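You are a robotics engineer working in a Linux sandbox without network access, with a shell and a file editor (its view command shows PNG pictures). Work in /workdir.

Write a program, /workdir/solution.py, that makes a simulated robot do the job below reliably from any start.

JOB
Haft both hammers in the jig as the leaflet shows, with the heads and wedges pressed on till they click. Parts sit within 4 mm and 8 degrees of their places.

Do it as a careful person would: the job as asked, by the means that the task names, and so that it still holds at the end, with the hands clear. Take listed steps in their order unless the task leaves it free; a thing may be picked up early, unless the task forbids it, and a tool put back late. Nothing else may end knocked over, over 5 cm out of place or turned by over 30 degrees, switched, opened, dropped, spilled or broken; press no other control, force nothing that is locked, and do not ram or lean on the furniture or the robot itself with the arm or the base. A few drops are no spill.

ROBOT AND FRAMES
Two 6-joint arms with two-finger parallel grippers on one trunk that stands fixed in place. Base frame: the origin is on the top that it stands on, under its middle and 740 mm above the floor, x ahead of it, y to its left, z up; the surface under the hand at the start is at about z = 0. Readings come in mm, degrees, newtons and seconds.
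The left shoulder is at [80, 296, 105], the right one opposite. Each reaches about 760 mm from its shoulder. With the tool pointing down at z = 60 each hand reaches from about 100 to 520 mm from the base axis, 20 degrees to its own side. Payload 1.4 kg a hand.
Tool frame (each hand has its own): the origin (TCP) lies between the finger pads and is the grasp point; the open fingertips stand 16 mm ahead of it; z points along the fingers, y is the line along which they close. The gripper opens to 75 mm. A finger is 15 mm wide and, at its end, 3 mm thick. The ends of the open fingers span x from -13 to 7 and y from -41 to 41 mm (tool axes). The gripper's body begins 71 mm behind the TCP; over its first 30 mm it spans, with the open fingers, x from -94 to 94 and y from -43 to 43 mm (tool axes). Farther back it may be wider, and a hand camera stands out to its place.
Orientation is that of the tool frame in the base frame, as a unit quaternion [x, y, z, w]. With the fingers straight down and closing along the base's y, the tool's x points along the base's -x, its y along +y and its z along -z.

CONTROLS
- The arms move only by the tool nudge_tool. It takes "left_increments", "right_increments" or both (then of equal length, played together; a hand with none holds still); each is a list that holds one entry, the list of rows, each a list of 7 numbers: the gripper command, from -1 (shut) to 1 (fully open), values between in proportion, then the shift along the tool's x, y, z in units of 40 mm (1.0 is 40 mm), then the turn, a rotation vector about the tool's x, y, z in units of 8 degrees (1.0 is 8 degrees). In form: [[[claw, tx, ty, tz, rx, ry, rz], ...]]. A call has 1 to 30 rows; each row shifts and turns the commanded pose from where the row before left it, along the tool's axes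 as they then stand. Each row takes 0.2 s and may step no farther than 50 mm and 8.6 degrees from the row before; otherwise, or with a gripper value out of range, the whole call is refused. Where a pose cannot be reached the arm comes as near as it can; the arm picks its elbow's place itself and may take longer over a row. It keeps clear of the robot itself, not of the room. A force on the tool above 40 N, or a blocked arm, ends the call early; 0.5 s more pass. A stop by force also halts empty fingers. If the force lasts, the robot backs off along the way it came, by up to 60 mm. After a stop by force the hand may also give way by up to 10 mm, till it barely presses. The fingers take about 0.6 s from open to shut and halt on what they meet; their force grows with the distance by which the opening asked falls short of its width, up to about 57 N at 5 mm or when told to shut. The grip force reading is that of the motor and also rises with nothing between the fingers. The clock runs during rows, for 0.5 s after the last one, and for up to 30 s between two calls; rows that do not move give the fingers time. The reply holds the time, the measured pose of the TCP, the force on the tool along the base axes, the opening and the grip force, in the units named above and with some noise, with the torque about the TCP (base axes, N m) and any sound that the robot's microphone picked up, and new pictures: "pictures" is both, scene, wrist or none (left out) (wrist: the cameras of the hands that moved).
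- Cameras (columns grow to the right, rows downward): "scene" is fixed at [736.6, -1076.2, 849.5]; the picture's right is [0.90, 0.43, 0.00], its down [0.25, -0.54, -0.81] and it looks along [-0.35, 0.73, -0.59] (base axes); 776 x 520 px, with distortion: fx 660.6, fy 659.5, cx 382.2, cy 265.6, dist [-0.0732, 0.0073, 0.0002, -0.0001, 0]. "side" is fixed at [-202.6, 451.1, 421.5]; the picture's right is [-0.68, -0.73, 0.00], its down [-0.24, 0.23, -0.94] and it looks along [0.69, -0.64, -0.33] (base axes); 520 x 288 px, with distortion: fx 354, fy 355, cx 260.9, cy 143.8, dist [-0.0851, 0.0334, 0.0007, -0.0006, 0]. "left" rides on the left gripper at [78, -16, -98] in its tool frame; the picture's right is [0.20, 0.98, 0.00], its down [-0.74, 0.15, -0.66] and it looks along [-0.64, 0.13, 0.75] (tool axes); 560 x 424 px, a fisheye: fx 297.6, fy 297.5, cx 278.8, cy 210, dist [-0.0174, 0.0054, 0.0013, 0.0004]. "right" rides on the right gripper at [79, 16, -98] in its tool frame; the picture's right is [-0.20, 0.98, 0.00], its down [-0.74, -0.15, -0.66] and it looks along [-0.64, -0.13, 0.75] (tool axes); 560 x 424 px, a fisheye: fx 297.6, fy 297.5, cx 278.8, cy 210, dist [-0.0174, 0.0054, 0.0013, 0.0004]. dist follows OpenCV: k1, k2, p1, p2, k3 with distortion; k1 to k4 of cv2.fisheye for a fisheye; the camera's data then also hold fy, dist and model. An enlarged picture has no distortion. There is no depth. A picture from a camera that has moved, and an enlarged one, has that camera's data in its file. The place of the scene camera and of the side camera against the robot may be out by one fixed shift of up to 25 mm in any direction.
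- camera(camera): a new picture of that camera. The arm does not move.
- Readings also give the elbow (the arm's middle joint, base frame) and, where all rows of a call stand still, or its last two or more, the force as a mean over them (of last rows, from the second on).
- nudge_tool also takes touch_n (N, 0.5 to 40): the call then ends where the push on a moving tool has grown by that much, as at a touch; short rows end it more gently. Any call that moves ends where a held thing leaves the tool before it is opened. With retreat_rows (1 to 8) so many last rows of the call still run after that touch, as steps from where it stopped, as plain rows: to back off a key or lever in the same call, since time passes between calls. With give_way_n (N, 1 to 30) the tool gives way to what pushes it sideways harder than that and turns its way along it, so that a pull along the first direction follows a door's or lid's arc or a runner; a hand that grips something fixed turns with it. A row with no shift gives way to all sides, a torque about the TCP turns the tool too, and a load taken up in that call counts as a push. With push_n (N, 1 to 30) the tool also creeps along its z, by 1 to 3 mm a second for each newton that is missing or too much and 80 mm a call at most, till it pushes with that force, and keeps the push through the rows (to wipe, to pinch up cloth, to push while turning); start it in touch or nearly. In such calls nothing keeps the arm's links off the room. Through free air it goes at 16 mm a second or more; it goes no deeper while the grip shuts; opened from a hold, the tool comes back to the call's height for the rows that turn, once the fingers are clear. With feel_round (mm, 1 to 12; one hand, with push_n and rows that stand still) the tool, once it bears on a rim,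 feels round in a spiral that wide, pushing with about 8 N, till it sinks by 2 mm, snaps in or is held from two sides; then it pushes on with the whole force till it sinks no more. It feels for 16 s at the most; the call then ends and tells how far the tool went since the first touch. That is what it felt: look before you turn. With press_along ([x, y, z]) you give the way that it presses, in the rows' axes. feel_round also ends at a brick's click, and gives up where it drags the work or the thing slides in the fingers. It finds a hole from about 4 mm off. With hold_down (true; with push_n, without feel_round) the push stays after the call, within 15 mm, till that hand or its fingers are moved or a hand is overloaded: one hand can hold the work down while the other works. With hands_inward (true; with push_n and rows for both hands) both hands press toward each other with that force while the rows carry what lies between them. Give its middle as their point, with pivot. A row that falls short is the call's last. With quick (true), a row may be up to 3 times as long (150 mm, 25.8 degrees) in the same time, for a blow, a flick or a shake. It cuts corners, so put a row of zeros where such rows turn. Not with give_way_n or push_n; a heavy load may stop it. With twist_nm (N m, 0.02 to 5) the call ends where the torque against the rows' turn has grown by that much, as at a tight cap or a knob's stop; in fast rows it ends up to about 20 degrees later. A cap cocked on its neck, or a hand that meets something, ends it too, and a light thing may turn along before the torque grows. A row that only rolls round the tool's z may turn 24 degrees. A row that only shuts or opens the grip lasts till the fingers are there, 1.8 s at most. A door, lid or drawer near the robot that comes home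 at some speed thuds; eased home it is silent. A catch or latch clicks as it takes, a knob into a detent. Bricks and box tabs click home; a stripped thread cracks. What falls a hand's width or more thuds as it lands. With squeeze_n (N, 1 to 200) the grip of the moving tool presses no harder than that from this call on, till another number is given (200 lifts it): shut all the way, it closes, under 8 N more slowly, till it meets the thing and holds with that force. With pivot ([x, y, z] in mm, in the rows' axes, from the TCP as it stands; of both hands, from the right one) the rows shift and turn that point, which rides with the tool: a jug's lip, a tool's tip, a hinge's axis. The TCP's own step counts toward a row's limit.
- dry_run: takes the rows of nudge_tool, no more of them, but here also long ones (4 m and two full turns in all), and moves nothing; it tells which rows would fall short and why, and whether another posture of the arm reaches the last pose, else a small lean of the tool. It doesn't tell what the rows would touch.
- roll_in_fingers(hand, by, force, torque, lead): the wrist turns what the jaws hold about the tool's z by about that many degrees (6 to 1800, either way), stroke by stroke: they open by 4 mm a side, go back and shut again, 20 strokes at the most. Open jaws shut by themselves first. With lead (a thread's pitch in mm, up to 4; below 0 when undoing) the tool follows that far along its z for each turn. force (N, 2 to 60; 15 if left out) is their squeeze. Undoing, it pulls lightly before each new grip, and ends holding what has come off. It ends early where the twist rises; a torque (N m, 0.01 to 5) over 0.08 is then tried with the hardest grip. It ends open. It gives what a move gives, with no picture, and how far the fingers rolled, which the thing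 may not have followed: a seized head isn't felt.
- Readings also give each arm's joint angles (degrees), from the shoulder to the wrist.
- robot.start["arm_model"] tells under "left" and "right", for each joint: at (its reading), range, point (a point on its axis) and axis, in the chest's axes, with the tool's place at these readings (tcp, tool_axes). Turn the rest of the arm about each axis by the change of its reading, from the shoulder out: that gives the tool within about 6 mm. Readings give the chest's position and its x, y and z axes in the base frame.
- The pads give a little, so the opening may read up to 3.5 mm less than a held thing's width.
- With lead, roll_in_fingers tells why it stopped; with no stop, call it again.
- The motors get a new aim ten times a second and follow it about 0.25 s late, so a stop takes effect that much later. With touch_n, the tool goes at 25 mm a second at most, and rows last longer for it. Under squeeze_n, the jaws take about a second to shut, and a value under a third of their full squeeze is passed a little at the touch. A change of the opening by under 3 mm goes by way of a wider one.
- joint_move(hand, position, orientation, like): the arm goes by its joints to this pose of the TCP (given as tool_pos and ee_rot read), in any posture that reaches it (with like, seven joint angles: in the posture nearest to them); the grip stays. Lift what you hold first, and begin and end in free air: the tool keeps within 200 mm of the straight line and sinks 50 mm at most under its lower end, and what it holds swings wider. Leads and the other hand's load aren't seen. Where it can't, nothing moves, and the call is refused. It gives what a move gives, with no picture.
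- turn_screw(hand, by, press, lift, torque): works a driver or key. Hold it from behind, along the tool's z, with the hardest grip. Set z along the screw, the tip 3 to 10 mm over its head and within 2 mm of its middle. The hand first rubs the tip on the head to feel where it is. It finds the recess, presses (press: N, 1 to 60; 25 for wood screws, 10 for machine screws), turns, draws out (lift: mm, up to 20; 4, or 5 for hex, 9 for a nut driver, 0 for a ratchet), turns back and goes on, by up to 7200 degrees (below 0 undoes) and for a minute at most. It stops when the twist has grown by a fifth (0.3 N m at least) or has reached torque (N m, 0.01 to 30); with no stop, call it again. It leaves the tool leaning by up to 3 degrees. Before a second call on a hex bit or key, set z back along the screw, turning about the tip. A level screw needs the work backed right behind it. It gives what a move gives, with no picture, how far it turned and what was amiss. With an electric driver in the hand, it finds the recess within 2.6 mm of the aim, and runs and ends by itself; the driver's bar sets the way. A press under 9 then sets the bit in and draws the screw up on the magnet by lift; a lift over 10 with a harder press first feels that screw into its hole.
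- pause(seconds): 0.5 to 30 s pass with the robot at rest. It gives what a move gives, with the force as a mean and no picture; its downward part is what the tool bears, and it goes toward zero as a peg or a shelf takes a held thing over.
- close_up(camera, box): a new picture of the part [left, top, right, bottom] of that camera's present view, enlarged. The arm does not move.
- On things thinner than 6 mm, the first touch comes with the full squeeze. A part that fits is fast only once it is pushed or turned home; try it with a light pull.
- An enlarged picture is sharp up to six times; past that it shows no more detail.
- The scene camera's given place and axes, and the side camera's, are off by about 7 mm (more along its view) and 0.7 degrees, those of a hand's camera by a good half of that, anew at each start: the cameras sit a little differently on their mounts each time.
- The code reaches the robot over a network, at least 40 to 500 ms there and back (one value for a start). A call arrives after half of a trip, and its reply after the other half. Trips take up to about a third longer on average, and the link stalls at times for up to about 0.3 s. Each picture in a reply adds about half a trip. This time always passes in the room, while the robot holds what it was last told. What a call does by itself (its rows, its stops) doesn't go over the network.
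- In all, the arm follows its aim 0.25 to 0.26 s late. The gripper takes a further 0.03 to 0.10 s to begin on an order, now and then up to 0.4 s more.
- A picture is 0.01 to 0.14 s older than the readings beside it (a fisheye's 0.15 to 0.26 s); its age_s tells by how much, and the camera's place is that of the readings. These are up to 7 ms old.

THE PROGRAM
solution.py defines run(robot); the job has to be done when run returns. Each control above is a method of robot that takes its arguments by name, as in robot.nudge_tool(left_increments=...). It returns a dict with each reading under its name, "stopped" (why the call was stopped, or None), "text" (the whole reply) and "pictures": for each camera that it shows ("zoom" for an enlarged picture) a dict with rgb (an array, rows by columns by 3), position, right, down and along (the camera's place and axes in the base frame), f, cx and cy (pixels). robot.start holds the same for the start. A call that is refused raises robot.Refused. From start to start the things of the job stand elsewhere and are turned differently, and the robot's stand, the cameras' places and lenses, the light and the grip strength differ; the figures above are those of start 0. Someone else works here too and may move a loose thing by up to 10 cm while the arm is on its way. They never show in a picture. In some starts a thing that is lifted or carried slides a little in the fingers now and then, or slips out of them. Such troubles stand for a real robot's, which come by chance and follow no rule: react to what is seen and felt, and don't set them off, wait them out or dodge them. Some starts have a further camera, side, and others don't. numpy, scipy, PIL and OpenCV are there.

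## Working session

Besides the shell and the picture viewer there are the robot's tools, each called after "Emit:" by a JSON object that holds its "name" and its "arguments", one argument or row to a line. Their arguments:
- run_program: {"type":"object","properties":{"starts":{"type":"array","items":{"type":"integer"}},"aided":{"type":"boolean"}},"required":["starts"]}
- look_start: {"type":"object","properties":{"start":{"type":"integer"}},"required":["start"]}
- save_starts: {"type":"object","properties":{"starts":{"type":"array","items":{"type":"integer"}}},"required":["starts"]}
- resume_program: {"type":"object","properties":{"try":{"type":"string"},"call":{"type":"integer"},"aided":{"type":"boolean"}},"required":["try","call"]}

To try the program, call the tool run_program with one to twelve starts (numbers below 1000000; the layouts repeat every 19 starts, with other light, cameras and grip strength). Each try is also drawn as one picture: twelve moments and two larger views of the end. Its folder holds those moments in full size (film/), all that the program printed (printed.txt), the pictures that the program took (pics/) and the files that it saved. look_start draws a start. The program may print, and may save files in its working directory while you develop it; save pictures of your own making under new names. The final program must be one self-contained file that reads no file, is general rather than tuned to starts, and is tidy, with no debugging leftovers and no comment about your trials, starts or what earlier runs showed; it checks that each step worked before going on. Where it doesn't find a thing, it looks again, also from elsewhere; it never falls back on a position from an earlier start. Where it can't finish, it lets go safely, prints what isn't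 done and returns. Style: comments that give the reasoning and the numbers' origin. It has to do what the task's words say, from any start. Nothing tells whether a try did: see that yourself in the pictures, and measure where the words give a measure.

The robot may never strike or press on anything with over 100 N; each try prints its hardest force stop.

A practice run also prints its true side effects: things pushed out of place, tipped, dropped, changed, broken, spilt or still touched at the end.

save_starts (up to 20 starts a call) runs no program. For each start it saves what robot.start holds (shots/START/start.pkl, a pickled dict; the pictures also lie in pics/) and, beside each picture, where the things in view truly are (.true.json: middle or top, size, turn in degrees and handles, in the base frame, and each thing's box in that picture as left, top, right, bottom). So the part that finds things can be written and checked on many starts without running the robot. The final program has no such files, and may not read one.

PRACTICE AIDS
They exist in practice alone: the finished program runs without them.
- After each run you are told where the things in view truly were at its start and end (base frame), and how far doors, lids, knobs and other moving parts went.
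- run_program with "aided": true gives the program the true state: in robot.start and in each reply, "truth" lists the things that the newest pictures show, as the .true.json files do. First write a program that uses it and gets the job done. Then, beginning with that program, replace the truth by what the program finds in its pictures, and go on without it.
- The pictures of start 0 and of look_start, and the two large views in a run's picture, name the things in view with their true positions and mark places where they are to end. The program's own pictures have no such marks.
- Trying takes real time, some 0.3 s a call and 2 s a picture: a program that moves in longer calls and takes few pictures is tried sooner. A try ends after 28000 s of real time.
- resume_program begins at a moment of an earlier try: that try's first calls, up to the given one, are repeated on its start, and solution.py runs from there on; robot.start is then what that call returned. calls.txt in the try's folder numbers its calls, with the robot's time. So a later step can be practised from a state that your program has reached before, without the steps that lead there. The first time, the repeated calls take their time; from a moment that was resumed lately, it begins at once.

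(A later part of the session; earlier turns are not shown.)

```bash
cd /workdir; cat src/30_vision.py src/40_belief.py
```

```text
# ---------------------------------------------------------------------------
# Pictures, and fitting outlines to them
# ---------------------------------------------------------------------------

def soft(x):
    return 1 / (1 + np.exp(-np.clip(x, -30, 30)))


def tints(rgb):
    """Log red over green, log green over blue and log brightness. The first two
    do not change with shadow; the offset of 8 tames the grain in dark pixels."""
    rgb = rgb + np.float32(8)
    return np.stack([np.log(rgb[..., 0] / rgb[..., 1]), np.log(rgb[..., 1] / rgb[..., 2]),
                     np.log(rgb @ np.float32([0.3, 0.5, 0.2]))], -1)


class View:
    """A picture with its camera. Colours are taken relative to the green mat, which
    cancels the light and the camera's cast. Where the mat's tints aren't known yet,
    it is the least red of the large bright areas."""

    def __init__(self, picture, mat=None):
        self.rgb = cv2.GaussianBlur(np.asarray(picture["rgb"], np.float32), (0, 0), 0.7)
        self.size = np.array(self.rgb.shape[1::-1])
        axes = np.array([picture["right"], picture["down"], picture["along"]], float).T
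        self.told = pose(picture["position"], Rotation.from_matrix(axes).as_matrix())
        self.f = np.array([picture["f"], picture.get("fy", picture["f"])], float)
        self.centre = np.array([picture["cx"], picture["cy"]], float)
        self.model, self.dist = picture.get("model"), np.array(picture.get("dist", np.zeros(5)), float)
        every = tints(cv2.resize(self.rgb, None, fx=0.25, fy=0.25, interpolation=cv2.INTER_AREA)).reshape(-1, 3)
        if mat is None:
            bright = every[every[:, 2] > np.percentile(every[:, 2], 85) - 0.75]
            mat = np.median(bright[np.abs(bright[:, 0] - np.percentile(bright[:, 0], 12)) < 0.04], axis=0)
        green = every[(norm(every[:, :2] - mat[:2]) < 0.07) & (every[:, 2] > mat[2] - 0.9)]
        self.mat = mat if len(green) < 0.1 * len(every) else np.append(mat[:2], np.percentile(green[:, 2], 65))

    def project(self, points):
        """Pixels of points given in the camera's frame."""
        xy, z, k = points[..., :2], points[..., 2:], self.dist
        if self.model == "fisheye":
            r = np.maximum(norm(xy)[..., None], 1e-9)
            t = np.arctan2(r, z)
            return self.centre + self.f * xy / r * t * np.polyval([k[3], k[2], k[1], k[0], 1], t * t)
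        xy = np.where(z > 1, xy / np.maximum(z, 1), 1e3)
        r2 = np.minimum((xy * xy).sum(-1, keepdims=True), 1.5)
        return self.centre + self.f * xy * (1 + k[0] * r2 + k[1] * r2 * r2)

    def covers(self, pixels, border=3):
        inside = ((pixels >= border) & (pixels <= self.size - 1 - border)).all(-1)
        return inside & (norm(pixels - self.centre) < 305) if self.model == "fisheye" else inside

    def colours(self, pixels):
        flat = np.float32(pixels).reshape(-1, 2)
        rows = np.resize(flat, (-(-len(flat) // 512), 512, 2))
        rgb = cv2.remap(self.rgb, rows, None, cv2.INTER_LINEAR, borderMode=cv2.BORDER_REPLICATE)
        return rgb.reshape(-1, 3)[:len(flat)].reshape(*pixels.shape[:-1], 3)

    def likeness(self, rgb):
        """How much colours look like wood, steel and a hole, 0 to 1. Against the mat, greys read
        about +0.27 red and -0.2 yellow, the woods over +0.5 red; the blackened steel is
        under half as bright even on its lit side."""
        red, yellow, light = np.moveaxis(tints(rgb) - self.mat, -1, 0)
        wood = soft((red + 0.5 * yellow - 0.38) / 0.05)
        not_green = soft((red - yellow - 0.17) / 0.04)
        steel = (1 - wood) * np.maximum(not_green * soft((-0.3 - light) / 0.08), soft((-1.0 - light) / 0.08))
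        return np.stack([wood, steel, soft(-light / 0.4)], -1)


class Edges:
    """What a picture shows across the outline that a solid would have at the pose T (in
    the camera's frame): for each bit of the outline, how strong a fitting edge is at each
    pixel's distance along its normal, up to reach. Screens are what may stand in the way:
    (solid, its pose in the camera's frame, a margin)."""

    def __init__(self, view, solid, T, reach, screens, most=260):
        eye = inv(T)[:3, 3]
        chosen, normals = solid.outline(eye)
        points = solid.points[chosen]
        pixels = view.project(apply(T, points))
        keep = np.flatnonzero(view.covers(pixels))
        cell = 3.0      # pixels: edges nearer than this to each other would tell the same twice
        while True:
            cells = np.floor(pixels[keep] / cell) @ [1, 4096] + 0.1 * solid.material[chosen[keep]]
            keep = keep[np.unique(cells, return_index=True)[1]]
            if len(keep) <= most:
                break
            cell *= 1.4
        # Marks stay in view when they are flush with something. Black before black shows no edge,
        # so for steel the line of sight has to be clear beyond the outline as well.
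        lifted = points + 0.4 * normals + 0.8 * unit(eye - points) + 2 * solid.left[chosen] * solid.is_mark[chosen, None]
        beyond = np.where(solid.material[chosen, None] == STEEL, eye + 2 * (points + normals - eye), lifted)
        keep = keep[~solid.hides(eye, beyond[keep])]
        for other, place, margin in screens:
            tested = apply(inv(place) @ T, (beyond if other.dark else lifted)[keep])
            keep = keep[~other.hides(inv(place)[:3, 3], tested, margin)]
        self.count, self.reach = len(keep), reach
        if not self.count:
            return
        self.points, self.normals, self.pixels = points[keep], normals[keep], pixels[keep]
        self.material = solid.material[chosen[keep]]
        across = view.project(apply(T, self.points + 0.1 * self.normals)) - self.pixels
        self.scale = norm(across) / 0.1       # pixels per mm
        self.lever = np.c_[self.normals, np.radians(np.cross(self.points, self.normals))] * self.scale[:, None]
        across = unit(across)
        line = self.pixels[:, None] + np.arange(-reach - 2, reach + 3.0)[:, None] * across[:, None]
        aside = across[:, None, ::-1] * [1.2, -1.2]
        rgb = (view.colours(line - aside) + view.colours(line) + view.colours(line + aside)) / 3
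        like = view.likeness(rgb)[np.arange(self.count), :, np.minimum(self.material, HOLE)]
        drop = np.clip(like[:, :-4] - like[:, 4:], 0, 1)
        fits = np.where(self.material[:, None] == HOLE, np.minimum(8 * drop, 1), 0.3 * like[:, :-4] + 0.7 * drop)
        fits[self.material > HOLE] = 0.4        # a mirror may have any colour
        self.slope = norm(rgb[:, 3:-1] - rgb[:, 1:-3]) / 2 * view.covers(line[:, 2:-2], 1)
        self.strength = fits * self.slope / (self.slope + 5)

    def peaks(self):
        """The four best edges on each normal: offsets to a fraction of a pixel, strengths."""
        s, row = self.slope, np.arange(self.count)[:, None]
        top = (s[:, 1:-1] > s[:, :-2]) & (s[:, 1:-1] >= s[:, 2:])
        strength = np.where(top, self.strength[:, 1:-1], 0)
        best = np.argsort(-strength, axis=1)[:, :4]
        before, at, after = s[row, best], s[row, best + 1], s[row, best + 2]
        fraction = 0.5 * (after - before) / np.maximum(2 * at - before - after, 1e-6)
        return best + 1 - self.reach + np.clip(fraction, -0.5, 0.5), strength[row, best]


class Fit:
    """Finds the step x from an expected pose T (in the camera's frame; prior is the
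    covariance of x) that lays a solid's outline on a picture's edges. share is then the
    part of the visible outline that lies on an edge, and found counts those bits."""

    def __init__(self, view, solid, T, prior, screens=()):
        self.view, self.solid, self.T, self.prior, self.screens = view, solid, T, prior, screens
        self.x, self.cov, self.share, self.found = np.zeros(6), prior, 0.0, 0
        if self.measure(1).count < 8:
            return
        doubt = np.sqrt(np.percentile((self.edges.lever @ prior * self.edges.lever).sum(1), 80))     # pixels
        last = max(0.8, 0.12 * np.median(self.edges.scale))      # the shapes are good to a tenth of a mm or two
        if doubt > 3 * last:
            self.search(int(min(3 * doubt + 4, 90)))
        for width in np.geomspace(np.clip(doubt, 2 * last, 6 * last), last, 4):
            self.refine(width, last)

    def measure(self, reach):
        self.edges = Edges(self.view, self.solid, self.T @ step(self.x), reach, self.screens)
        return self.edges

    def rates(self):
        """How many pixels each bit of the outline moves outward for each part of x."""
        return self.edges.lever @ carry(turn(*self.x[3:]))

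    def search(self, reach, rounds=6, tries=500):
        """A wide search for a first hold: draws of x are scored by the edge strength
        under their outlines, and the draws close in on the best ones."""
        random, cov = np.random.default_rng(0), self.prior * 1.5
        for _ in range(rounds):
            if self.measure(reach).count < 8:
                return
            draws = random.standard_normal((tries, 6)) @ np.linalg.cholesky(cov).T
            moved = draws @ self.rates().T
            blur = float(np.clip(0.2 * moved.std(), 1.0, 12))
            field = np.pad(cv2.GaussianBlur(self.edges.strength, (0, 1), blur, sigmaY=1e-3), ((0, 0), (1, 1)))
            index = np.clip(np.rint(moved + reach + 1), 0, field.shape[1] - 1).astype(int)
            total = self.x + draws
            score = field[np.arange(len(field)), index].mean(1)
            score *= np.exp(-0.01 * (total @ np.linalg.inv(self.prior) * total).sum(1))
            best = draws[np.argsort(-score)[:tries // 20]]
            self.x = self.x + best[:6].mean(0)
            cov = np.cov(best.T) + 0.08 * cov

    def refine(self, width, last):
        """Least squares to the nearest strong edges within a band (pixels)."""
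        self.share, self.found = 0.0, 0
        if self.measure(int(3 * width + 3)).count < 8:
            return
        rates, (offsets, strengths) = self.rates(), self.edges.peaks()
        dx, row, pull = np.zeros(6), np.arange(len(rates)), np.linalg.inv(self.prior)
        for _ in range(4):
            trust = strengths * np.exp(-0.5 * ((offsets - (rates @ dx)[:, None]) / (1.5 * width)) ** 2)
            best = trust.argmax(1)
            # Neighbouring bits share their errors, so each counts as if twice as vague.
            weight = trust[row, best] / max(width, 2 * last) ** 2
            self.cov = np.linalg.inv(rates.T @ (weight[:, None] * rates) + pull)
            dx = self.cov @ (rates.T @ (weight * offsets[row, best]) - pull @ self.x)
        self.x = self.x + dx
        near = max(2 * width, 0.4 * np.median(self.edges.scale))
        self.hits = (strengths[row, best] > 0.1) & (np.abs(offsets[row, best] - rates @ dx) < near)
        faint = np.isin(self.edges.material, (HOLE, POLISH))      # these often show no edge at all
        self.found = self.hits.sum()
        self.share = self.found / np.where(self.hits | ~faint, 1, 0.4).sum()


# ---------------------------------------------------------------------------
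# What is known, and how well
# ---------------------------------------------------------------------------

def spread(sizes, frame=None):
    """The covariance of a pose's error from six standard deviations. These hold in its own
    axes, or in those of another frame, in which the pose is then given."""
    A = np.diag(np.asarray(sizes, float)) if frame is None else carry(frame) * sizes
    return A @ A.T


class Belief:
    """Everything that is known only roughly, as one Kalman filter: the joints' errors,
    the cameras' mountings and the things' poses. Each unknown is six numbers. Since their
    errors are kept together, two things seen in one picture are known against each other
    far better than either is known in the room."""

    def __init__(self):
        self.slots, self.anchors, self.used = {}, {}, set()
        self.x, self.cov = np.zeros(0), np.zeros((0, 0))

    def __getitem__(self, name):
        self.used.add(name)
        x, anchor = self.x[self.slots[name]], self.anchors[name]
        return x.copy() if anchor is None else anchor @ step(x)

    def rates(self, f):
        """The pose that f() works out from the unknowns, and its derivative by them."""
        self.used = set()
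        T, J = f(), np.zeros((6, len(self.x)))
        for slot in [self.slots[name] for name in self.used]:
            for i in range(slot.start, slot.stop):
                self.x[i] += 0.01
                D = inv(T) @ f()
                self.x[i] -= 0.01
                J[:, i] = 100 * np.r_[D[:3, 3], np.degrees(D[[2, 0, 1], [1, 2, 0]] - D[[1, 2, 0], [2, 0, 1]]) / 2]
        return T, J

    def doubt(self, f):
        """The standard deviations of the pose f()."""
        J = self.rates(f)[1]
        return np.sqrt(np.diag(J @ self.cov @ J.T))

    def set(self, name, value, error):
        """Starts an unknown anew: as a pose, as a function of the others that gives a pose,
        or (None) as six plain numbers about zero."""
        if name not in self.slots:
            self.slots[name] = slice(len(self.x), len(self.x) + 6)
            self.x, self.cov = np.pad(self.x, (0, 6)), np.pad(self.cov, (0, 6))
        anchor, J = self.rates(value) if callable(value) else (value, np.zeros((6, len(self.x))))
        slot, shared = self.slots[name], J @ self.cov
        own = shared @ J.T + error
        self.cov[slot], self.cov[:, slot] = shared, shared.T
        self.cov[slot, slot], self.x[slot], self.anchors[name] = own, 0, anchor

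    def loosen(self, name, error):
        self.cov[self.slots[name], self.slots[name]] += error

    def fade(self, name, keep, error):
        """Lets an unknown that wanders about zero forget all but a share of its past."""
        slot = self.slots[name]
        self.x[slot] *= keep
        self.cov[slot] *= keep
        self.cov[:, slot] *= keep
        self.loosen(name, (1 - keep ** 2) * error)

    def learn(self, f, fit, error):
        """Takes in a fit of the pose f(). error is what no fit can get below."""
        weight = np.linalg.inv(fit.cov) - np.linalg.inv(fit.prior)
        blunt = np.linalg.inv(np.eye(6) + weight @ error)
        weight, pull = blunt @ weight, blunt @ np.linalg.solve(fit.cov, fit.x)
        before = self.x.copy()
        for _ in range(2):      # once more from the new estimate, as turns of some degrees aren't linear
            T, J = self.rates(f)
            now = gap(fit.T, T)
            J = np.linalg.solve(carry(turn(*now[3:])), J)
            gain = self.cov @ J.T @ np.linalg.inv(np.eye(6) + weight @ J @ self.cov @ J.T)
            self.x = before + gain @ (pull - weight @ (now + J @ (before - self.x)))
        self.cov = self.cov - gain @ weight @ J @ self.cov
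        self.cov = (self.cov + self.cov.T) / 2
```

```bash
cd /workdir; cat src/50_arm.py src/60_bench.py
```

```text
# ---------------------------------------------------------------------------
# Moving an arm
# ---------------------------------------------------------------------------

class Trouble(Exception):
    """A step did not go as planned."""


class Arm(Kinematics):
    """An arm with soft, sticky joints. Poses here are true ones, as far as the joints'
    errors are known; joint angles are as the motors read them."""

    # From pressing on the table: each joint is a spring (N m per degree) between its
    # command and its reading, and it moves only when they differ by STICK degrees.
    SPRINGS = np.radians([80, 80, 80, 10, 10, 10])
    STICK = 0.42
    # From views of the jig in many postures: the arm's foot and its readings are off by
    # fixed amounts, and these by a little more that changes from posture to posture.
    FOOT = spread([7, 3.5, 1.5, 0.15, 0.15, 0.1])
    OFFSETS = spread([0.6, 0.6, 0.6, 2, 2, 3])
    PLAY = spread([0.1, 0.12, 0.12, 0.2, 0.2, 0.2])

    def __init__(self, bench, hand):
        super().__init__(hand)
        self.bench, self.hand, self.belief = bench, hand, bench.belief
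        belief = self.belief
        belief.set((hand, "foot"), pose(self.foot), self.FOOT)
        belief.set((hand, "offsets"), None, self.OFFSETS)
        belief.set((hand, "play"), None, self.PLAY)
        self.q = None
        self.read(bench.robot.start)
        self.command, self.goal = self.forward(self.q), self.q      # the commanded pose; the angles meant by it
        self.lead, self.trim = np.zeros(6), np.zeros(6)
        self.opening, self.held = 75.0, None

    def read(self, reply):
        turned_to = Rotation.from_quat(reply[self.hand + "_ee_rot"]).as_matrix()
        self.is_at(self.inverse(pose(reply[self.hand + "_tool_pos"], turned_to))[0])
        self.width = reply[self.hand + "_gripper_width"]

    def is_at(self, q):
        if self.q is not None:
            self.belief.fade((self.hand, "play"), np.exp(-0.01 - norm(q - self.q) / 40), self.PLAY)
        self.q = q

    def errors(self):
        return self.belief[self.hand, "offsets"] + self.belief[self.hand, "play"]

    def stand(self):
        return self.belief[self.hand, "foot"] @ shift(*-self.foot)

    def tool(self, q=None):
        return self.stand() @ self.forward((self.q if q is None else q) + self.errors())

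    def solve(self, T):
        """The readings at which the tool truly is at T, and the room to their limits."""
        q, room = self.inverse(inv(self.stand()) @ T)
        q = q - self.errors()
        return q, min(room + 2, (q - self.LOW).min(), (self.HIGH - q).min())

    def strain(self, q, force, point):
        """How far the commands must lie beyond the joints for a point of the tool
        to push with a force (base axes)."""
        rates = self.rates(q, apply(self.forward(q), point))[:3]
        return np.degrees(rates).T @ force / 1000 / self.SPRINGS

    def aim(self, q, push=0.0, point=(0, 0, 0)):
        """The joint commands that hold the arm and its load at q while it pushes down."""
        aim = q + self.trim + self.STICK * self.lead + self.strain(q, -push * UP, point)
        if self.held:
            aim = aim + self.strain(q, WEIGHTS[self.held] * UP, apply(self.belief[self.held], SHAPES[self.held].middle))
        return np.clip(aim, self.LOW + 1.5, self.HIGH - 1.5)

    def send(self, aims, pace):
        """Leads the commanded pose through joint commands, by pace mm a row at most."""
        rows, q = [], self.inverse(self.command)[0]
        for aim in aims:
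            for count in itertools.count(1):
                poses = [self.command] + [self.forward(q + (aim - q) * (k + 1) / count) for k in range(count)]
                steps = np.array([gap(A, B) for A, B in zip(poses, poses[1:])])
                if norm(steps[:, :3]).max() <= pace and norm(steps[:, 3:]).max() <= min(8, pace / 2):
                    break
            rows += [[self.opening / 37.5 - 1, *(s / [40, 40, 40, 8, 8, 8]).tolist()] for s in steps]
            q, self.command = aim, poses[-1]
        for first in range(0, len(rows), 30):
            reply = self.bench.call("nudge_tool", **{self.hand + "_increments": [rows[first:first + 30]]})
            self.read(reply)
            if reply["stopped"]:
                self.take_stock()
                raise Trouble(f"the {self.hand} arm was stopped: {reply['stopped']}")

    def take_stock(self):
        """Rows only tell changes. This sets the command outright, to where the arm is."""
        self.goal, self.lead = self.q, np.zeros(6)
        T = self.forward(self.aim(self.q))
        try:
            self.read(self.bench.call("joint_move", hand=self.hand, position=T[:3, 3].tolist(),
                                      orientation=Rotation.from_matrix(T[:3, :3]).as_quat().tolist()))
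        except self.bench.robot.Refused:
            pass
        self.command = T

    def follow(self, path, pace=40.0, push=0.0, point=(0, 0, 0), rest=0):
        """Goes through joint angles. Each command leads its joint by what friction takes."""
        aims = []
        for q in path:
            self.lead = np.clip(self.lead + (q - self.goal) / 0.15, -1, 1)
            self.goal = q
            aims.append(self.aim(q, push, point))
        self.send(aims + aims[-1:] * rest, pace)

    def straight(self, T, pace=15.0, **options):
        """Goes to a pose along a straight line."""
        start = self.tool(self.goal)
        way = gap(start, T)
        count = int(max(norm(way[:3]) / (0.7 * pace), norm(way[3:]) / 5)) + 1
        solved = [self.solve(start @ step(way * (k + 1) / count)) for k in range(count)]
        if min(room for _, room in solved) < 0:
            raise Trouble(f"the {self.hand} arm cannot reach there")
        self.follow([q for q, _ in solved], pace, **options)

    def settle(self, T, point=(0, 0, 0), within=(1, 1, 1.5, 1, 1, 1), tries=6):
        """Brings a point of the tool to its place at the pose T, within so many mm and degrees
        (base axes). A joint lands only within 0.17 degrees of its aim, so of all sets
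        of joints the one is moved that leaves the least error, this scatter included."""
        for attempt in range(tries + 1):
            now = self.tool()
            miss = np.r_[apply(T, point) - apply(now, point), rotvec(T @ inv(now))] / within
            if norm(miss[:2]) < 1 and np.abs(miss).max() < 1 or attempt == tries:
                return attempt < tries
            rates, best = self.rates(self.q, apply(self.forward(self.q), point)) / np.c_[list(within)], (np.inf, None)
            for moved in list(itertools.product((0, 1), repeat=6))[1:]:
                dq = np.linalg.lstsq(rates * moved, miss, rcond=None)[0] * moved
                left = norm(miss - rates @ dq) ** 2 + (0.17 * norm(rates.T)) ** 2 @ moved
                best = min(best, (left, dq), key=lambda pair: pair[0])
            self.goal, self.lead = self.q, np.sign(best[1]) * (np.abs(best[1]) > 0.02)
            self.follow([self.q + best[1]], 15)
            self.trim = np.clip(self.trim + 0.6 * np.abs(self.lead) * (self.goal - self.q), -1.2, 1.2)

    def plumb(self, q, point):
        """The turn of one joint that lowers a point of the tool by 1 mm, most nearly
        straight down. While one joint turns, friction keeps the others where they are."""
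        rates = self.rates(q, apply(self.forward(q), point))[:3]
        joint = min((1, 2, 3), key=lambda j: np.hypot(norm(rates[:2, j]), 0.5) / abs(rates[2, j]))
        return -np.eye(6)[joint] / rates[2, joint]

    def grip(self, opening):
        self.opening, self.trim = opening, np.zeros(6)
        self.send([self.inverse(self.command)[0]] * 3, 40)


# ---------------------------------------------------------------------------
# The things on the bench, and keeping clear of them
# ---------------------------------------------------------------------------

def beads(start, end, radius, count):
    return np.c_[np.linspace(start, end, count), np.full(count, radius)]


class Balls:
    """Spheres (x, y, z, radius) that stand for an arm."""

    dark = False

    def __init__(self, balls):
        self.balls = balls

    def hides(self, eye, points, grow=0.0):
        rays, to = points - eye, self.balls[:, :3] - eye
        t = np.clip(rays @ to.T / (norm(rays) ** 2)[:, None], 0, 1)
        return (norm(t[..., None] * rays[:, None] - to) < self.balls[:, 3] + grow).any(1)


def moved(T, balls):
    return np.c_[apply(T, balls[:, :3]), balls[:, 3]]


def far(a, b):
    """About the most that any part of an arm moves between two postures, in mm."""
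    return norm((a - b) * [7, 7, 6, 4.5, 3, 2.5])


def apart(a, b):
    return (norm(a[:, None, :3] - b[:, :3]) - a[:, None, 3] - b[:, 3]).min()


# The arm's links at HOME, link by link, from pictures; the base's size is what the
# controller keeps the hand's camera away from.
LINKS = [np.array([[0, 0, 20, 47], [0, 0, 50, 47], [20, 0, 105, 51.0]]),
         beads((20, 0, 160), (20, 0, 369), 38, 6),
         beads((70, 0, 425), (265, 0, 429), 38, 6),
         np.array([[265, 0, 385, 38], [315, 0, 355, 42.0]]),
         np.array([[265, 0, 355, 38.0]])]
POLE = beads((0, 0, 20), (0, 0, 320), 48, 7)
FOLDED = np.array([20, -40, 110, 78, 90, 0.0])      # hand drawn in and high, looking at the table


def hand_balls(side, opening):
    """The fingertips, and the rest of the hand with its camera, in the tool's frame."""
    rows = [(14, 5, -5, 2, 3), (7, 5, -11, 2.2, 3), (-1, 4, -17, 2.8, 3), (-11, 3, -24, 3.8, 4),
            (-22, 1, -32, 6, 4), (-35, -1, -43, 9, 4), (-48, -3, -60, 11, 4), (-62, -6, -86, 13.5, 5)]
    fingers = [beads((x0, s * (opening / 2 + r), z), (x1, s * (opening / 2 + r), z), r, n)
               for z, x0, x1, r, n in rows for s in (1, -1)]
    body = [beads((-6, y, -85), (-86, y, -85), 14, 4) for y in (-31, 0, 31)]
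    body += [beads((-44, 0, -115), (-44, 0, -140), 32, 2), [[-85, 0, -107, 22]],
             beads((5, 3 * side, -116), (60, 13 * side, -108), 8, 4), [[80, 16 * side, -100, 20]]]
    return np.vstack(fingers[:8]), np.vstack(fingers[8:] + body)


class Bench:
    """The arms, and the things that have been found."""

    def __init__(self, robot):
        self.robot, self.belief, self.things = robot, Belief(), []
        self.arms = [Arm(self, hand) for hand in ("left", "right")]
        self.racked = {hammer.wedge for hammer in HAMMERS}
        self.listen_for, self.clicked = None, set()

    def call(self, control, **arguments):
        """Calls the robot. A click that it hears is put down to the part being fitted."""
        reply = getattr(self.robot, control)(**arguments)
        if re.search("heard.*(snap|click)", reply["text"]):
            self.clicked.add(self.listen_for)
        return reply

    def put(self, name, value, error):
        self.belief.set(name, value, error)
        if name not in self.things:
            self.things.append(name)

    def place(self, name):
        """A thing's pose. A held thing's unknown is its pose in the hand."""
        for arm in self.arms:
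            if arm.held == name:
                return arm.tool() @ self.belief[name]
        return self.belief[name]

    def place_wedges(self):
        for name in sorted(self.racked):
            self.put(name, lambda: self.place("rack") @ shift(HAMMER_OF[name].slot, 0, RACK_FLOOR),
                     spread([0.4, 0.4, 0.2, 1.5, 1.5, 2]))

    def links(self, arm, q):
        links = arm.stand() @ np.array(arm.links(q + arm.errors()))
        return [moved(L, balls) for L, balls in zip(links, LINKS)], links[5] @ arm.TOOL

    def balls(self, arm, q=None):
        links, tool = self.links(arm, arm.q if q is None else q)
        return np.vstack(links + [moved(tool, b) for b in hand_balls(arm.sign, arm.width)])

    def travel(self, arm, goal, pace=45.0):
        """Goes to joint angles by a clear way: a wide one at a good pace, a narrow one slowly."""
        if far(arm.goal, goal) < 1:
            return
        space = Space(self, arm)
        path = space.route(arm.goal, goal, 22)
        if not path:
            path, pace = space.route(arm.goal, goal, 9), pace / 2
        if not path:
            raise Trouble(f"no clear way for the {arm.hand} arm")
        legs = []
        for a, b in zip(path, path[1:]):        # each leg starts and ends gently, for the wrist's sake
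            count = int(far(a, b) / pace) + 2
            legs += [a + (b - a) * (0.4 * s + 0.6 * np.sin(s * np.pi / 2) ** 2) for s in np.arange(1, count + 1) / count]
        arm.trim = np.zeros(6)
        arm.follow(legs, 48, rest=2)


class Space:
    """How much room one arm has, with the things and the other arm where they are now.
    The fingertips and the load may come as near as they like to the things in touching,
    which may also name the table."""

    def __init__(self, bench, arm, touching=(), opening=None, load=None, without=()):
        self.bench, self.arm, self.touches_table = bench, arm, "table" in touching
        self.tips, self.hand = hand_balls(arm.sign, max(arm.opening, arm.width) if opening is None else opening)
        self.load = np.zeros((0, 4))
        name, T = load or (arm.held, arm.held and bench.belief[arm.held])
        if name:
            low, high = SHAPES[name].corners.min(0), SHAPES[name].corners.max(0)
            half = np.eye(3)[np.argmax(high - low)] * np.max(high - low) / 2
            radius = np.sort(high - low)[1] * 0.6
            ends = (low + high) / 2 + np.outer([-1, 1], half - unit(half) * radius * 0.7)
            self.load = moved(T, beads(*ends, radius, int(2 * norm(half) / radius) + 1))
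        boxes = [(inv(bench.place(other) @ shift(*box.mean(0))), (box[1] - box[0]) / 2, other in touching)
                 for other in bench.things if other not in (name, arm.held, *without) for box in SHAPES[other].boxes]
        self.frames = np.array([box[0] for box in boxes]).reshape(-1, 4, 4)
        self.halves = np.array([box[1] for box in boxes]).reshape(-1, 1, 3)
        self.touched = np.array([box[2] for box in boxes], bool)
        self.others = np.vstack([POLE] + [bench.balls(other) for other in bench.arms if other is not arm])
        self.from_jig = inv(bench.place("jig")) if "jig" in bench.things else None

    def clearance(self, q):
        links, tool = self.bench.links(self.arm, q)
        near, hand = moved(tool, np.vstack([self.tips, self.load])), moved(tool, self.hand)
        balls = np.vstack([near, hand, *links[2:], links[1][2:]])
        local = balls[:, :3] @ self.frames[:, :3, :3].transpose(0, 2, 1) + self.frames[:, None, :3, 3]
        gaps = norm(np.maximum(np.abs(local) - self.halves, 0)) - balls[:, 3]
        gaps[self.touched, :len(near)] = np.inf
        room = [gaps.min(initial=np.inf), (balls[:, 2] - balls[:, 3])[len(near) * self.touches_table:].min(),
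                apart(balls[len(self.tips) - 4:], self.others) - 15,
                2 * apart(np.vstack([near[len(self.tips) - 4:], hand]), np.vstack([*links[:2], links[2][:4]])) - 6]
        if self.from_jig is not None:
            # The leaflet leans on the wall behind the jig: its foot is 155 mm from the
            # jig's middle, it slopes back by 35 degrees, and the wall is at 345 mm.
            _, y, z = apply(self.from_jig, balls[:, :3]).T
            behind = np.minimum((155 - y) * 0.82 + z * 0.57, 345 - y) - balls[:, 3]
            room.append(behind[len(near) * self.touches_table:].min())
        return min(room)

    def slack(self, poses, gap_needed=5.0, push=0.0):
        """What the worst of some tool poses has to spare, in mm or in degrees of a joint.
        In the first one the joints' commands must also leave room for a push."""
        arm, solved = self.arm, [self.arm.solve(T) for T in poses]
        pushing = solved[0][0] + arm.strain(solved[0][0], -push * UP, (0, 0, 10))
        least = min(*[room - 4 for _, room in solved], *(pushing - arm.LOW - 2), *(arm.HIGH - 2 - pushing))
        return least if least < 0 else min(least, *[self.clearance(q) - gap_needed for q, _ in solved])

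    def route(self, start, goal, margin):
        """Postures that lead from start to goal with a margin to everything, which may shrink
        toward an end that has less. Two trees grow from the ends toward postures drawn at
        random and toward each other; the way on which they meet is then pulled straight."""
        arm, random = self.arm, np.random.default_rng(0)
        ends = [(q, self.clearance(q)) for q in (start, goal)]

        def reach(a, b):      # the clear part of the line from a to b
            line = list(np.linspace(a, b, int(far(a, b) / 15) + 2))
            return list(itertools.takewhile(lambda q: self.clearance(q) >= min(
                margin, *[room - 2 + margin / 150 * far(q, end) for end, room in ends]), line[1:])), len(line) - 1

        def grow(tree, q):
            way = min(tree, key=lambda way: far(way[-1], q))
            steps, needed = reach(way[-1], q)
            tree.extend(way + [steps[k]] for k in range(len(steps) - 1, 0, -5))
            return way + steps[-1:], len(steps) == needed

        def straightened(path):
            line = [q for a, b in zip(path, path[1:]) for q in np.linspace(a, b, int(far(a, b) / 80) + 2)[1:]]
            out = path[:1]
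            while line:
                last = next((k for k in range(len(line) - 1, 0, -1) if grow([[out[-1]]], line[k])[1]), 0)
                out, line = out + [line[last]], line[last + 1:]
            return out

        trees, paths = [[[start]], [[goal]]], []
        if grow(trees[0], goal)[1]:
            return [start, goal]
        for k in range(400):
            q = start + (goal - start) * random.uniform(-0.1, 1.1)
            q[1:] += (FOLDED - q)[1:] * np.clip(random.uniform(-1, 1.3), 0, 1)     # there is most room drawn in
            q += random.standard_normal(6) * random.uniform(5, 35)
            q = np.clip(q, arm.LOW + [6, 6, 20, 6, 12, 6], arm.HIGH - [6, 6, 6, 6, 12, 6])
            if np.abs(arm.inverse(arm.forward(q))[0] - q).max() > 1:      # the robot would take another posture
                continue
            first, _ = grow(trees[k % 2], q)
            second, met = grow(trees[1 - k % 2], first[-1])
            if met:
                paths.append(straightened(straightened(first + second[-2::-1])[::-1])[::1 if k % 2 else -1])
            if len(paths) == 3 or paths and k > 60:
                return min(paths, key=lambda way: sum(map(far, way, way[1:])) + 100 * len(way))
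        return None
```

```bash
cd /workdir; cat src/70_sight.py
```

```text
# ---------------------------------------------------------------------------
# Looking
# ---------------------------------------------------------------------------

LEVEL = turn(y=90)      # a level tool that points along x, with its camera below


def on_floor(solid, T):
    """A solid, turned by T, that touches the table with its middle over the origin."""
    return shift(z=-apply(T, solid.corners - solid.middle)[:, 2].min()) @ T @ shift(*-solid.middle)


def lying_poses(name):
    """The ways a thing can lie on the table with its middle at the origin and its length along x."""
    turns = [turn(z=-90) @ turn(x=-90)] if "shaft" in name else [turn(), turn(x=-90)] if "head" in name else [turn()]
    return [on_floor(SHAPES[name], T) for T in turns]


def on_table(name, T, mm, degrees):
    """The error of a pose that may be off along the table and about the upright."""
    frame = shift(*apply(T, SHAPES[name].middle))
    return spread([mm, mm, 0.4, 0.2, 0.2, degrees], inv(frame) @ T)


class Camera:
    """A hand's camera or the scene camera. Its true mounting is one of the unknowns."""

    def __init__(self, bench, name, arm=None):
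        self.bench, self.belief, self.name, self.arm = bench, bench.belief, name, arm
        self.view = self.wide = View(bench.robot.start["pictures"][name])
        self.mat = None
        self.mount = inv(arm.forward(arm.q)) @ self.view.told if arm else self.view.told
        error = [2.5, 2.5, 5.5, 0.4, 0.4, 0.4] if arm else [14, 14, 18, 0.8, 0.8, 0.8]      # the data sheet's
        self.belief.set((name, "mount"), self.mount, spread(error))

    def pose(self):
        mount = self.belief[self.name, "mount"]
        return self.arm.tool() @ mount if self.arm else mount

    def faces(self, point):
        return self.wide.covers(self.wide.project(apply(inv(self.pose()), point)), -40)

    def shoot(self, points=None):
        """Takes a picture, enlarged around some points (base frame) if they are given."""
        size = self.wide.size - 1
        pixels = [0 * size, size] if points is None else self.wide.project(apply(inv(self.pose()), points))
        low, high = np.clip([np.min(pixels, axis=0) - 8, np.max(pixels, axis=0) + 8], 0, size)
        share = max(*(high - low) / size, 1 / 6)
        if share > 0.7:
            picture = self.bench.call("camera", camera=self.name)["pictures"][self.name]
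        else:
            middle = np.clip((low + high) / 2, share * size / 2, size - share * size / 2)
            box = np.r_[middle - share * size / 2, middle + share * size / 2].astype(int).tolist()
            picture = self.bench.call("close_up", camera=self.name, box=box)["pictures"]["zoom"]
        self.view = View(picture, self.mat)
        self.mat = self.view.mat
        if self.arm:
            self.arm.is_at(self.arm.inverse(self.view.told @ inv(self.mount))[0])

    def screens(self, but=()):
        """All that may hide something from this camera, with its pose in the camera's frame."""
        bench, screens = self.bench, []
        for arm in bench.arms:
            tool = arm.tool()
            screens += [(FINGERS[side], tool @ shift(y=side * arm.width / 2), 1.0) for side in FINGERS]
            screens.append((PALM, tool, 2.0))
            if arm is not self.arm:
                balls = bench.balls(arm)
                screens.append((Balls(balls[balls[:, 3] >= 14]), np.eye(4), 0.0))
        screens += [(SHAPES[name], bench.place(name), 0.5) for name in bench.things if name not in but]
        return [(solid, inv(self.pose()) @ T, margin) for solid, T, margin in screens]

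    def fit(self, solid, place, error=0.0, screens=()):
        """Fits a solid, expected at place() and with some more error, to the latest picture."""
        def seen():
            return inv(self.pose()) @ place()

        T, J = self.belief.rates(seen)
        # No fit is better than the shapes are known; that tells most along the line of sight.
        sight = inv(T)[:3, 3] - solid.middle
        floor = spread([0.1] * 3 + [0.1 + 8 / solid.radius] * 3, shift(*-solid.middle))
        floor[:3, :3] += np.outer(sight, sight) * (0.002 + 0.15 / solid.radius) ** 2
        fit = Fit(self.view, solid, T, J @ self.belief.cov @ J.T + error + floor, screens)
        fit.floor = floor
        return fit

    def learn(self, place, fit):
        self.belief.learn(lambda: inv(self.pose()) @ place(), fit, fit.floor)

    def see_fingers(self):
        """The open fingers show where on the hand the camera truly sits."""
        fit = self.fit(OPEN_FINGERS, self.arm.tool, screens=[(PALM, inv(self.pose()) @ self.arm.tool(), 2.0)])
        if fit.share > 0.6:
            self.learn(self.arm.tool, fit)

    def see(self, name, wider=(), least=0.6):
        """Looks for a thing where it is believed to be and, if it fits badly there, with each
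        of the wider errors. Returns whether it was found; None if it is out of view."""
        def place():
            return self.bench.place(name)

        screens, best = self.screens([name]), None
        for error in (0.0, *wider):
            fit = self.fit(SHAPES[name], place, error, screens)
            if best is None or fit.share > best[0].share + 0.05:
                best = fit, error
            if best[0].share > 0.85:
                break
        fit, error = best
        if fit.share < least or fit.found < 20:
            return None if fit.edges.count < 35 else False
        self.belief.loosen(name, error)
        self.learn(place, fit)
        return True

    def choose(self, guesses, mm, degrees, least=0.72):
        """Of some guesses (name, pose on the table), takes the one that fits best, if any does."""
        fits, screens = [], self.screens([name for name, _ in guesses])
        for name, T in guesses:
            fit = self.fit(SHAPES[name], lambda: T, on_table(name, T, mm, degrees), screens)
            fits.append((fit.share * (fit.found >= 40), name, T, fit))
        share, name, T, fit = max(fits, key=lambda entry: entry[0], default=[0] * 4)
        if share < least:
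            return None
        self.bench.put(name, T, on_table(name, T, 200, 30))     # the guess came from this picture and tells no more
        self.learn(lambda: self.bench.place(name), fit)
        return name

    def spots(self, name, most=3):
        """Where on the table a thing may lie, by colour alone: poses at which points inside
        it show its material and points around it do not. The best come first."""
        solid, lying, eye = SHAPES[name], lying_poses(name)[0], self.pose()
        corners = apply(lying, solid.corners[-40:] if name == "jig" else solid.corners)
        half, middle = np.ptp(corners, axis=0) / 2, (corners.min(0) + corners.max(0)) / 2
        like = self.view.likeness(self.view.rgb)[..., STEEL if "head" in name else WOOD]
        grid = np.mgrid[-60:760:7, -620:620:7].reshape(2, -1).T
        centres = np.c_[grid, np.full(len(grid), middle[2])]

        def read(points):
            pixels = self.view.project(apply(inv(eye), points))
            index = np.clip(np.rint(pixels), 0, self.view.size - 1).astype(int)
            return np.where(self.view.covers(pixels), like[index[..., 1], index[..., 0]], 0.4)

        slant = norm(centres[:, :2] - eye[:2, 3]) / (eye[2, 3] - middle[2])
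        keep = np.flatnonzero((read(centres) > 0.6) & (slant < 2.6))
        for other, T, margin in self.screens([name]):
            keep = keep[~other.hides(inv(T)[:3, 3], apply(inv(eye @ T), centres[keep]), margin + 3)]
        if not len(keep):
            return []
        keep = keep[::len(keep) // 1500 + 1]
        centres, blur = centres[keep], half[2] * slant[keep] + 7
        inner = np.array([[x, y, 0] for x in np.linspace(-0.85, 0.85, 7) for y in (-0.4, 0.4)]) * half
        ring = np.array([[x, y, 0] for x in np.linspace(-0.8, 0.8, 5) for y in (-1, 1)] + [[-1, 0, 0], [1, 0, 0]] * 2)
        outer = ring * half + np.trunc(ring) * blur[:, None, None]
        yaws = np.arange(0, 180, 400 / half[0])
        scores = np.array([read(centres[:, None] + apply(turn(z=yaw), inner)).mean(1)
                           - read(centres[:, None] + apply(turn(z=yaw), outer)).mean(1) for yaw in yaws])
        found = []
        while len(found) < most and scores.max() > 0.55:
            yaw, at = np.unravel_index(scores.argmax(), scores.shape)
            found.append(shift(*centres[at, :2]) @ turn(z=yaws[yaw]))
            scores[:, norm(centres - centres[at]) < max(0.7 * half[0], 35)] = 0
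        return found

    def find(self, wanted):
        """Searches a new picture for things that lie on the table, and enlarges each likely
        spot to tell which thing it is and which way round. Returns the names found."""
        self.shoot()
        spots, found = [(name, spot) for name in wanted for spot in self.spots(name)], []
        tried = []
        for name, spot in spots:
            kind = name.split()[-1]
            known = [apply(self.bench.place(other), SHAPES[other].middle) for other in self.bench.things]
            if name in found or any(norm(p - spot[:3, 3])[()] < 40 for p in known + [p for k, p in tried if k == kind]):
                continue
            tried.append((kind, spot[:3, 3]))
            alike = [other for other in SHAPES if other.endswith(kind) and other not in self.bench.things]
            self.shoot(apply(spot @ lying_poses(name)[0], SHAPES[name].corners * 1.15))
            if kind == "shaft":     # against the mat, hickory reads about 0.62 red and ash 0.43
                red = self.tint(apply(spot, np.linspace((-80, 0, 12), (80, 0, 12), 17)))[0]
                alike = [other for other in alike if ("hickory" in other) == (red > 0.53)]
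            guesses = [(other, spot @ turn(z=yaw) @ T) for other in alike for T in lying_poses(other)
                       for yaw in ((0,) if kind == "rack" else (0, 180))]
            if kind == "jig":       # its front faces the robot
                guesses = [(other, T) for other, T in guesses if T[:3, 1] @ T[:3, 3] > 0]
            found.append(self.choose(guesses, 9, 6))
            if found[-1] == "rack":
                self.tell_ends()
        return [name for name in found if name]

    def tint(self, points):
        """The middling tints, against the mat, at some points in the latest picture."""
        return np.median(tints(self.view.colours(self.view.project(apply(inv(self.pose()), points)))), axis=0) - self.mat

    def tell_ends(self):
        """The rack looks the same from both ends, but the wide wedge's top is brass."""
        bench, top = self.bench, np.array([[0, y, RACK_FLOOR + WEDGE_LENGTH] for y in np.linspace(-3, 3, 5)])
        narrow, wide = [self.tint(apply(bench.place("rack") @ shift(hammer.slot), top))[1] for hammer in HAMMERS]
        if narrow > wide:
            bench.put("rack", lambda: bench.place("rack") @ turn(z=180), 0.0)
        bench.place_wedges()

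    def aimed(self, target, azimuth, elevation, distance, roll=0.0):
        """The tool pose from which the camera sees a point in the free part of its picture,
        which is 20 degrees from the tool's z toward the fingers."""
        sight = shift(*target) @ turn(z=azimuth) @ turn(y=elevation) @ LEVEL @ shift(z=-distance)
        return sight @ turn(z=roll) @ turn(y=20) @ shift(*-self.mount[:3, 3])
```

```bash
cd /workdir; cat src/80_job.py
```

```text
# ---------------------------------------------------------------------------
# Finding, taking and laying down
# ---------------------------------------------------------------------------

FORWARD = turn(z=90) @ LEVEL        # a level tool that points along y, closing along x
GAPE = 22.0     # by how much the jaws open wider than what they are to take
HOVER = 40.0    # from how far off a grasp is begun


def hover(name):
    """A wedge needs less, and there is little room for the hand's camera behind the rack."""
    return 22.0 if "wedge" in name else HOVER


def best_of(options, slack):
    """Of (cost, option) pairs, the best one that is possible: each mm or degree by which
    slack(option) falls short of 10 adds one to its cost."""
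    best, least = None, np.inf
    for cost, option in sorted(options, key=lambda pair: pair[0]):
        if cost >= least:
            break
        spare = slack(option)
        if spare >= 0 and cost + max(10 - spare, 0) < least:
            best, least = option, cost + max(10 - spare, 0)
    return best


def raised(T, by):
    return shift(z=by) @ T


def tip_at(T, tilt=0.0):
    """The tool pose with the fingertips' leading corner at T, the tool pitched about it."""
    return T @ turn(y=tilt) @ shift(6 * np.sign(tilt), 0, -16)


def around(point, size):
    return point + size * np.array(list(itertools.product((-0.7, 0.7), (-0.7, 0.7), (-1, 1))))


def squared(name, T):
    """A thing's pose T in the tool's frame, once the jaws have centred it and turned it true."""
    axis, long = np.argmax(np.abs(T[1, :3])), np.argmax(np.ptp(SHAPES[name].corners, axis=0))
    normal = T[:3, axis] * np.sign(T[1, axis])
    twist = unit(np.cross(normal, (0, 1, 0))) * angle_between(normal, np.array([0, 1.0, 0]))
    x, y, z = apply(T, np.where(np.arange(3) == long, inv(T)[:3, 3], SHAPES[name].middle))
    return shift(x, 0, z) @ turn(*twist) @ shift(-x, -y, -z) @ T


class Hands:
    """One arm works; the other one, the helper, lends its camera."""

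    def __init__(self, robot):
        self.bench = bench = Bench(robot)
        self.belief = bench.belief
        self.cameras = {arm: Camera(bench, arm.hand, arm) for arm in bench.arms}
        self.scene = Camera(bench, "scene")
        self.main = bench.arms[0]
        self.work_with(self.main)
        self.taken_from = None

    def work_with(self, arm):
        self.arm, self.helper = sorted(self.bench.arms, key=lambda other: other is not arm)
        self.eye, self.side_eye = self.cameras[self.arm], self.cameras[self.helper]

    def go(self, arm, T):
        self.bench.travel(arm, arm.solve(T)[0])

    def look_at(self, camera, target, azimuth=0, elevation=50, distance=250, roll=0, past=()):
        """Takes a hand's camera to about such a view of a point, clear of the things named
        in past. The azimuth counts from the line from the arm's foot."""
        arm, space = camera.arm, Space(self.bench, camera.arm)
        azimuth += heading(target - arm.foot)

        def slack(view):
            T = camera.aimed(target, *view)
            for name in past:
                back = inv(self.bench.place(name))
                if SHAPES[name].hides(apply(back @ T, camera.mount[:3, 3]), apply(back, [target]), 14).any():
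                    return -1
            return space.slack([T], 25)

        view = best_of([(abs(a) / 3 + abs(e) / 3 + abs(d) / 12 + abs(r) / 6,
                         (azimuth + a, elevation + e, distance + d, roll + r))
                        for a in (0, -10, 10, -20, 20, -32, 32, -45, 45) for e in (0, -12, 12, -24, 24)
                        for d in (0, -45, 50, 110, 190) for r in (0, -35, 35)], slack)
        if view:
            self.go(arm, camera.aimed(target, *view))
        return bool(view)

    def watch(self, names, point, size, cameras=None):
        """The hands' cameras look closely at the things around a point. Returns those seen.
        What is held may have slid along the pads."""
        seen = set()
        for camera in cameras or (self.eye, self.side_eye):
            if camera.faces(point):
                camera.shoot(around(point, size))
                for name in names:
                    slid = [spread([5, 0.3, 5, 3, 6, 0.7], self.belief[name])] if name == self.arm.held else []
                    if camera.see(name, slid):
                        seen.add(name)
        return seen

    def find_jig(self):
        """Both hands draw back, clear of the leaflet, and look about. The arm nearer to the
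        jig is the main one. Views of the jig from several postures then tell the joints' errors."""
        bench = self.bench
        for arm, camera in self.cameras.items():
            arm.follow([np.r_[arm.q[0], -15, 100, 75, 90, 0], np.r_[arm.q[0], FOLDED[1:]], FOLDED], rest=2)
            camera.shoot()
            camera.see_fingers()
        for swing, arm in itertools.product((20, 50, -10), bench.arms):
            if swing != FOLDED[0]:
                arm.follow([np.r_[swing, FOLDED[1:]]], rest=2)
            if self.cameras[arm].find(["jig"]) or self.scene.find(["jig"]):
                break
        else:
            raise Trouble("the jig was not found")
        middle = apply(bench.place("jig"), (0, 0, 40))
        self.main = min(bench.arms, key=lambda arm: norm(arm.foot - middle))
        self.work_with(self.main)
        views = [(self.eye, view) for view in ((0, 50, 280, 0), (-25, 45, 260, -70), (25, 45, 260, 70), (0, 22, 260, 0))]
        views += [(self.side_eye, view) for view in ((0, 40, 330, 50), (0, 30, 330, -40))]
        for camera, view in views:
            if self.look_at(camera, middle, *view):
                camera.shoot()
                camera.see("jig")

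    def find(self, wanted, first=()):
        """Sweeps the table with one hand's camera and then with the other's, beginning
        with the first points, till the wanted things are found."""
        bench = self.bench
        bench.things = [name for name in bench.things if name not in wanted]
        targets = [*first, *apply(bench.place("jig"), [
            (0, -130, 0), (220, -20, 0), (-220, -20, 0), (330, -60, 0), (-330, -60, 0), (0, -220, 0),
            (-250, -170, 0), (250, -170, 0), (320, 90, 0), (-320, 90, 0), (0, 100, 0)])]
        for camera, elevation in ((self.eye, 55), (self.side_eye, 50), (self.eye, 35)):
            bench.travel(self.helper if camera is self.eye else self.arm, FOLDED)
            for target in targets:
                if self.look_at(camera, target, 0, elevation, 320):
                    camera.find([name for name in wanted if name not in bench.things])
                if set(wanted) <= set(bench.things):
                    return
        raise Trouble(f"not found: {', '.join(name for name in wanted if name not in bench.things)}")

    def room_to_take(self, name, width):
        """A function that tells the slack for a grasp of the thing at some pose."""
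        space = Space(self.bench, self.arm, ["table"] + ["rack"] * ("wedge" in name), width + GAPE, without=[name])
        return lambda T: space.slack([T, raised(T, hover(name))])

    def confirm(self, name):
        """Checks that a thing still is where it was, since someone else works here too."""
        before = self.bench.place(name)
        self.eye.shoot(apply(before, SHAPES[name].corners))
        if not self.eye.see(name, [on_table(name, before, 4, 4)], 0.7):
            raise Trouble(f"the {name} is not where it was")

    def seize(self, name, grasp, width, away=UP):
        """Grips a thing. grasp is the tool's pose in the thing's frame; the hand comes from away."""
        bench, arm = self.bench, self.arm

        def off(by):
            return shift(*by * away) @ bench.place(name) @ grasp

        arm.opening = width + GAPE
        self.go(arm, off(hover(name)))
        for thing in ["rack"] * (name in bench.racked) + [name]:
            self.confirm(thing)
        arm.straight(off(hover(name) - 10))
        arm.straight(off(1), 10)
        arm.settle(off(0), (0, 0, 12), (1.5, 1.5, 1.2, 1.5, 1.5, 1.5), 4)
        if norm(gap(off(0), arm.tool())[:3]) > 5:
            raise Trouble(f"something is in the way of the fingers at the {name}")
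        self.taken_from = bench.place(name)
        in_hand = squared(name, inv(arm.tool()) @ self.taken_from)
        arm.grip(0)
        if not max(width - 5, 1.2) < arm.width < width + 2:     # the pads give by up to 3.5 mm
            arm.grip(width + GAPE)
            raise Trouble(f"the jaws did not close on the {name}")
        arm.held = name
        bench.racked.discard(name)
        # An oval shaft rolls between the pads by up to 10 degrees.
        bench.put(name, in_hand, spread([1.5, 0.2, 1.5, 1.5, 2, 0.7], in_hand) + spread([0] * 5 + [7 * ("shaft" in name)]))

    def take(self, name, grasp, width):
        self.seize(name, grasp, width)
        self.arm.straight(raised(self.arm.tool(self.arm.goal), hover(name)), 10, rest=2)
        self.look_in_hand()

    def look_in_hand(self):
        name = self.arm.held
        self.watch([name], apply(self.bench.place(name), SHAPES[name].middle), SHAPES[name].radius, [self.eye])

    def let_go(self, gape=GAPE):
        arm, name = self.arm, self.arm.held
        self.bench.put(name, lambda: self.bench.place(name), 0.0)
        arm.held, arm.opening = None, min(arm.width + 1.5 + gape, 75)
        arm.follow([arm.q], rest=3)

    def lay_down(self, where, gape=GAPE):
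        """Lets go of the held thing at a pose on the table, or as near as the fingertips allow."""
        arm, name = self.arm, self.arm.held
        self.go(arm, raised(where @ inv(self.belief[name]), HOVER))
        self.look_in_hand()
        T = where @ inv(self.belief[name])
        T = raised(T, max(0, 2 - apply(T, [(x, y * arm.width, 16) for x in (-6, 6) for y in (-0.5, 0.5)])[:, 2].min()))
        arm.straight(raised(T, 4), 10)
        arm.settle(T, apply(self.belief[name], SHAPES[name].middle), (3, 3, 1, 2, 2, 2), 3)
        self.let_go(gape)

    def free_spots(self, near):
        """Poses on the table within easy reach, at a cost that grows with the way from a point."""
        foot, from_jig = self.main.foot, inv(self.bench.place("jig"))
        points = [foot + apply(turn(z=a), (r, 0, 0)) for r in (230, 270, 310, 350, 400) for a in range(-80, 81, 10)]
        return [(norm(p - near) / 60 + abs(norm(p - foot) - 310) / 30, shift(*p) @ turn(z=yaw))
                for p in points if p[0] > 130 and abs(p[1]) < 560 and apply(from_jig, p)[1] < 70
                for yaw in range(0, 360, 30)]

    def move(self, name, grasps, width, then, roll=0.0):
        """Takes a thing by the best of some grasps, with the other arm if the main one can't,
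        and lays it on a free spot where then(its pose) leaves slack. With roll it is set
        on an edge, from which it topples onto its side."""
        bench, solid, lying = self.bench, SHAPES[name], self.bench.place(name)
        release = rest = lying_poses(name)[-1]
        gape, leave = GAPE, np.eye(4)
        if roll:
            release, rest = on_floor(solid, turn(x=-roll)), shift(y=15) @ on_floor(solid, turn(x=-90))
            gape, leave = 1.5, shift(z=-HOVER)
        spots = self.free_spots(lying[:3, 3])

        def plan(grasps):
            to_take = self.room_to_take(name, width)
            for _ in range(6):
                grasp = best_of(grasps, lambda grasp: to_take(lying @ grasp))
                if grasp is None:
                    return None
                grasps = [pair for pair in grasps if norm(gap(pair[1], grasp)[3:]) > 12]
                in_hand = squared(name, inv(grasp))
                space = Space(bench, self.arm, ["table"], width + gape, (name, in_hand))

                def slack(spot):
                    T = spot @ release @ inv(in_hand)
                    room = space.slack([T, T @ leave, raised(T, HOVER)], 8)
                    return room if room < 0 else min(room, then(spot @ rest))

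                spot = best_of(spots, slack)
                if spot is not None:
                    return grasp, spot

        way = plan(grasps)
        if not way:
            self.work_with(self.helper)
            bench.travel(self.helper, FOLDED)
            way = plan(grasps)
        if not way:
            raise Trouble(f"neither arm can move the {name}")
        self.take(name, way[0], width)
        self.lay_down(way[1] @ release, gape)
        self.arm.straight(self.arm.tool() @ leave if roll else raised(self.arm.tool(), HOVER), 6)
        bench.put(name, way[1] @ rest, on_table(name, way[1] @ rest, 4, 4))
        self.work_with(self.main)
        bench.travel(self.helper, FOLDED)

    def slide_rack(self, spots, then=lambda T: 10):
        """Moves the rack, just clear of the table, to the best of some spots that leaves slack."""
        bench, arm, start = self.bench, self.arm, self.bench.place("rack")
        bench.things = [name for name in bench.things if name not in bench.racked]
        to_take = self.room_to_take("rack", 40)

        def slack(option):
            spot, grasp = option
            room = min(then(spot), to_take(start @ grasp), to_take(spot @ grasp))
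            space = room >= 0 and Space(bench, arm, ["table"], 40, ("rack", inv(grasp)))
            way = [between(start @ grasp, spot @ grasp, share) for share in np.linspace(0.2, 1, 9)]
            return min(room, space.slack(way) + 5) if space else room

        option = best_of([(cost + abs(tilt) / 10, (spot, turn(z=yaw) @ tip_at(shift(z=5) @ DOWN, tilt)))
                          for cost, spot in spots for yaw in (0, 180) for tilt in (0, -20, 20)], slack)
        try:
            if option is None:
                raise Trouble("there is no better place for the rack")
            spot, grasp = option
            self.seize("rack", grasp, 40)
            for T in (raised(start, 6), raised(spot, 6), raised(spot, 2)):
                arm.straight(T @ inv(self.belief["rack"]))
            arm.settle(spot @ inv(self.belief["rack"]), (0, 0, 12), (2, 2, 1, 2, 2, 2), 3)
            self.let_go()
            arm.straight(raised(arm.tool(), HOVER))
            bench.put("rack", spot, on_table("rack", spot, 3, 3))
            self.confirm("rack")
        finally:
            bench.place_wedges()
```

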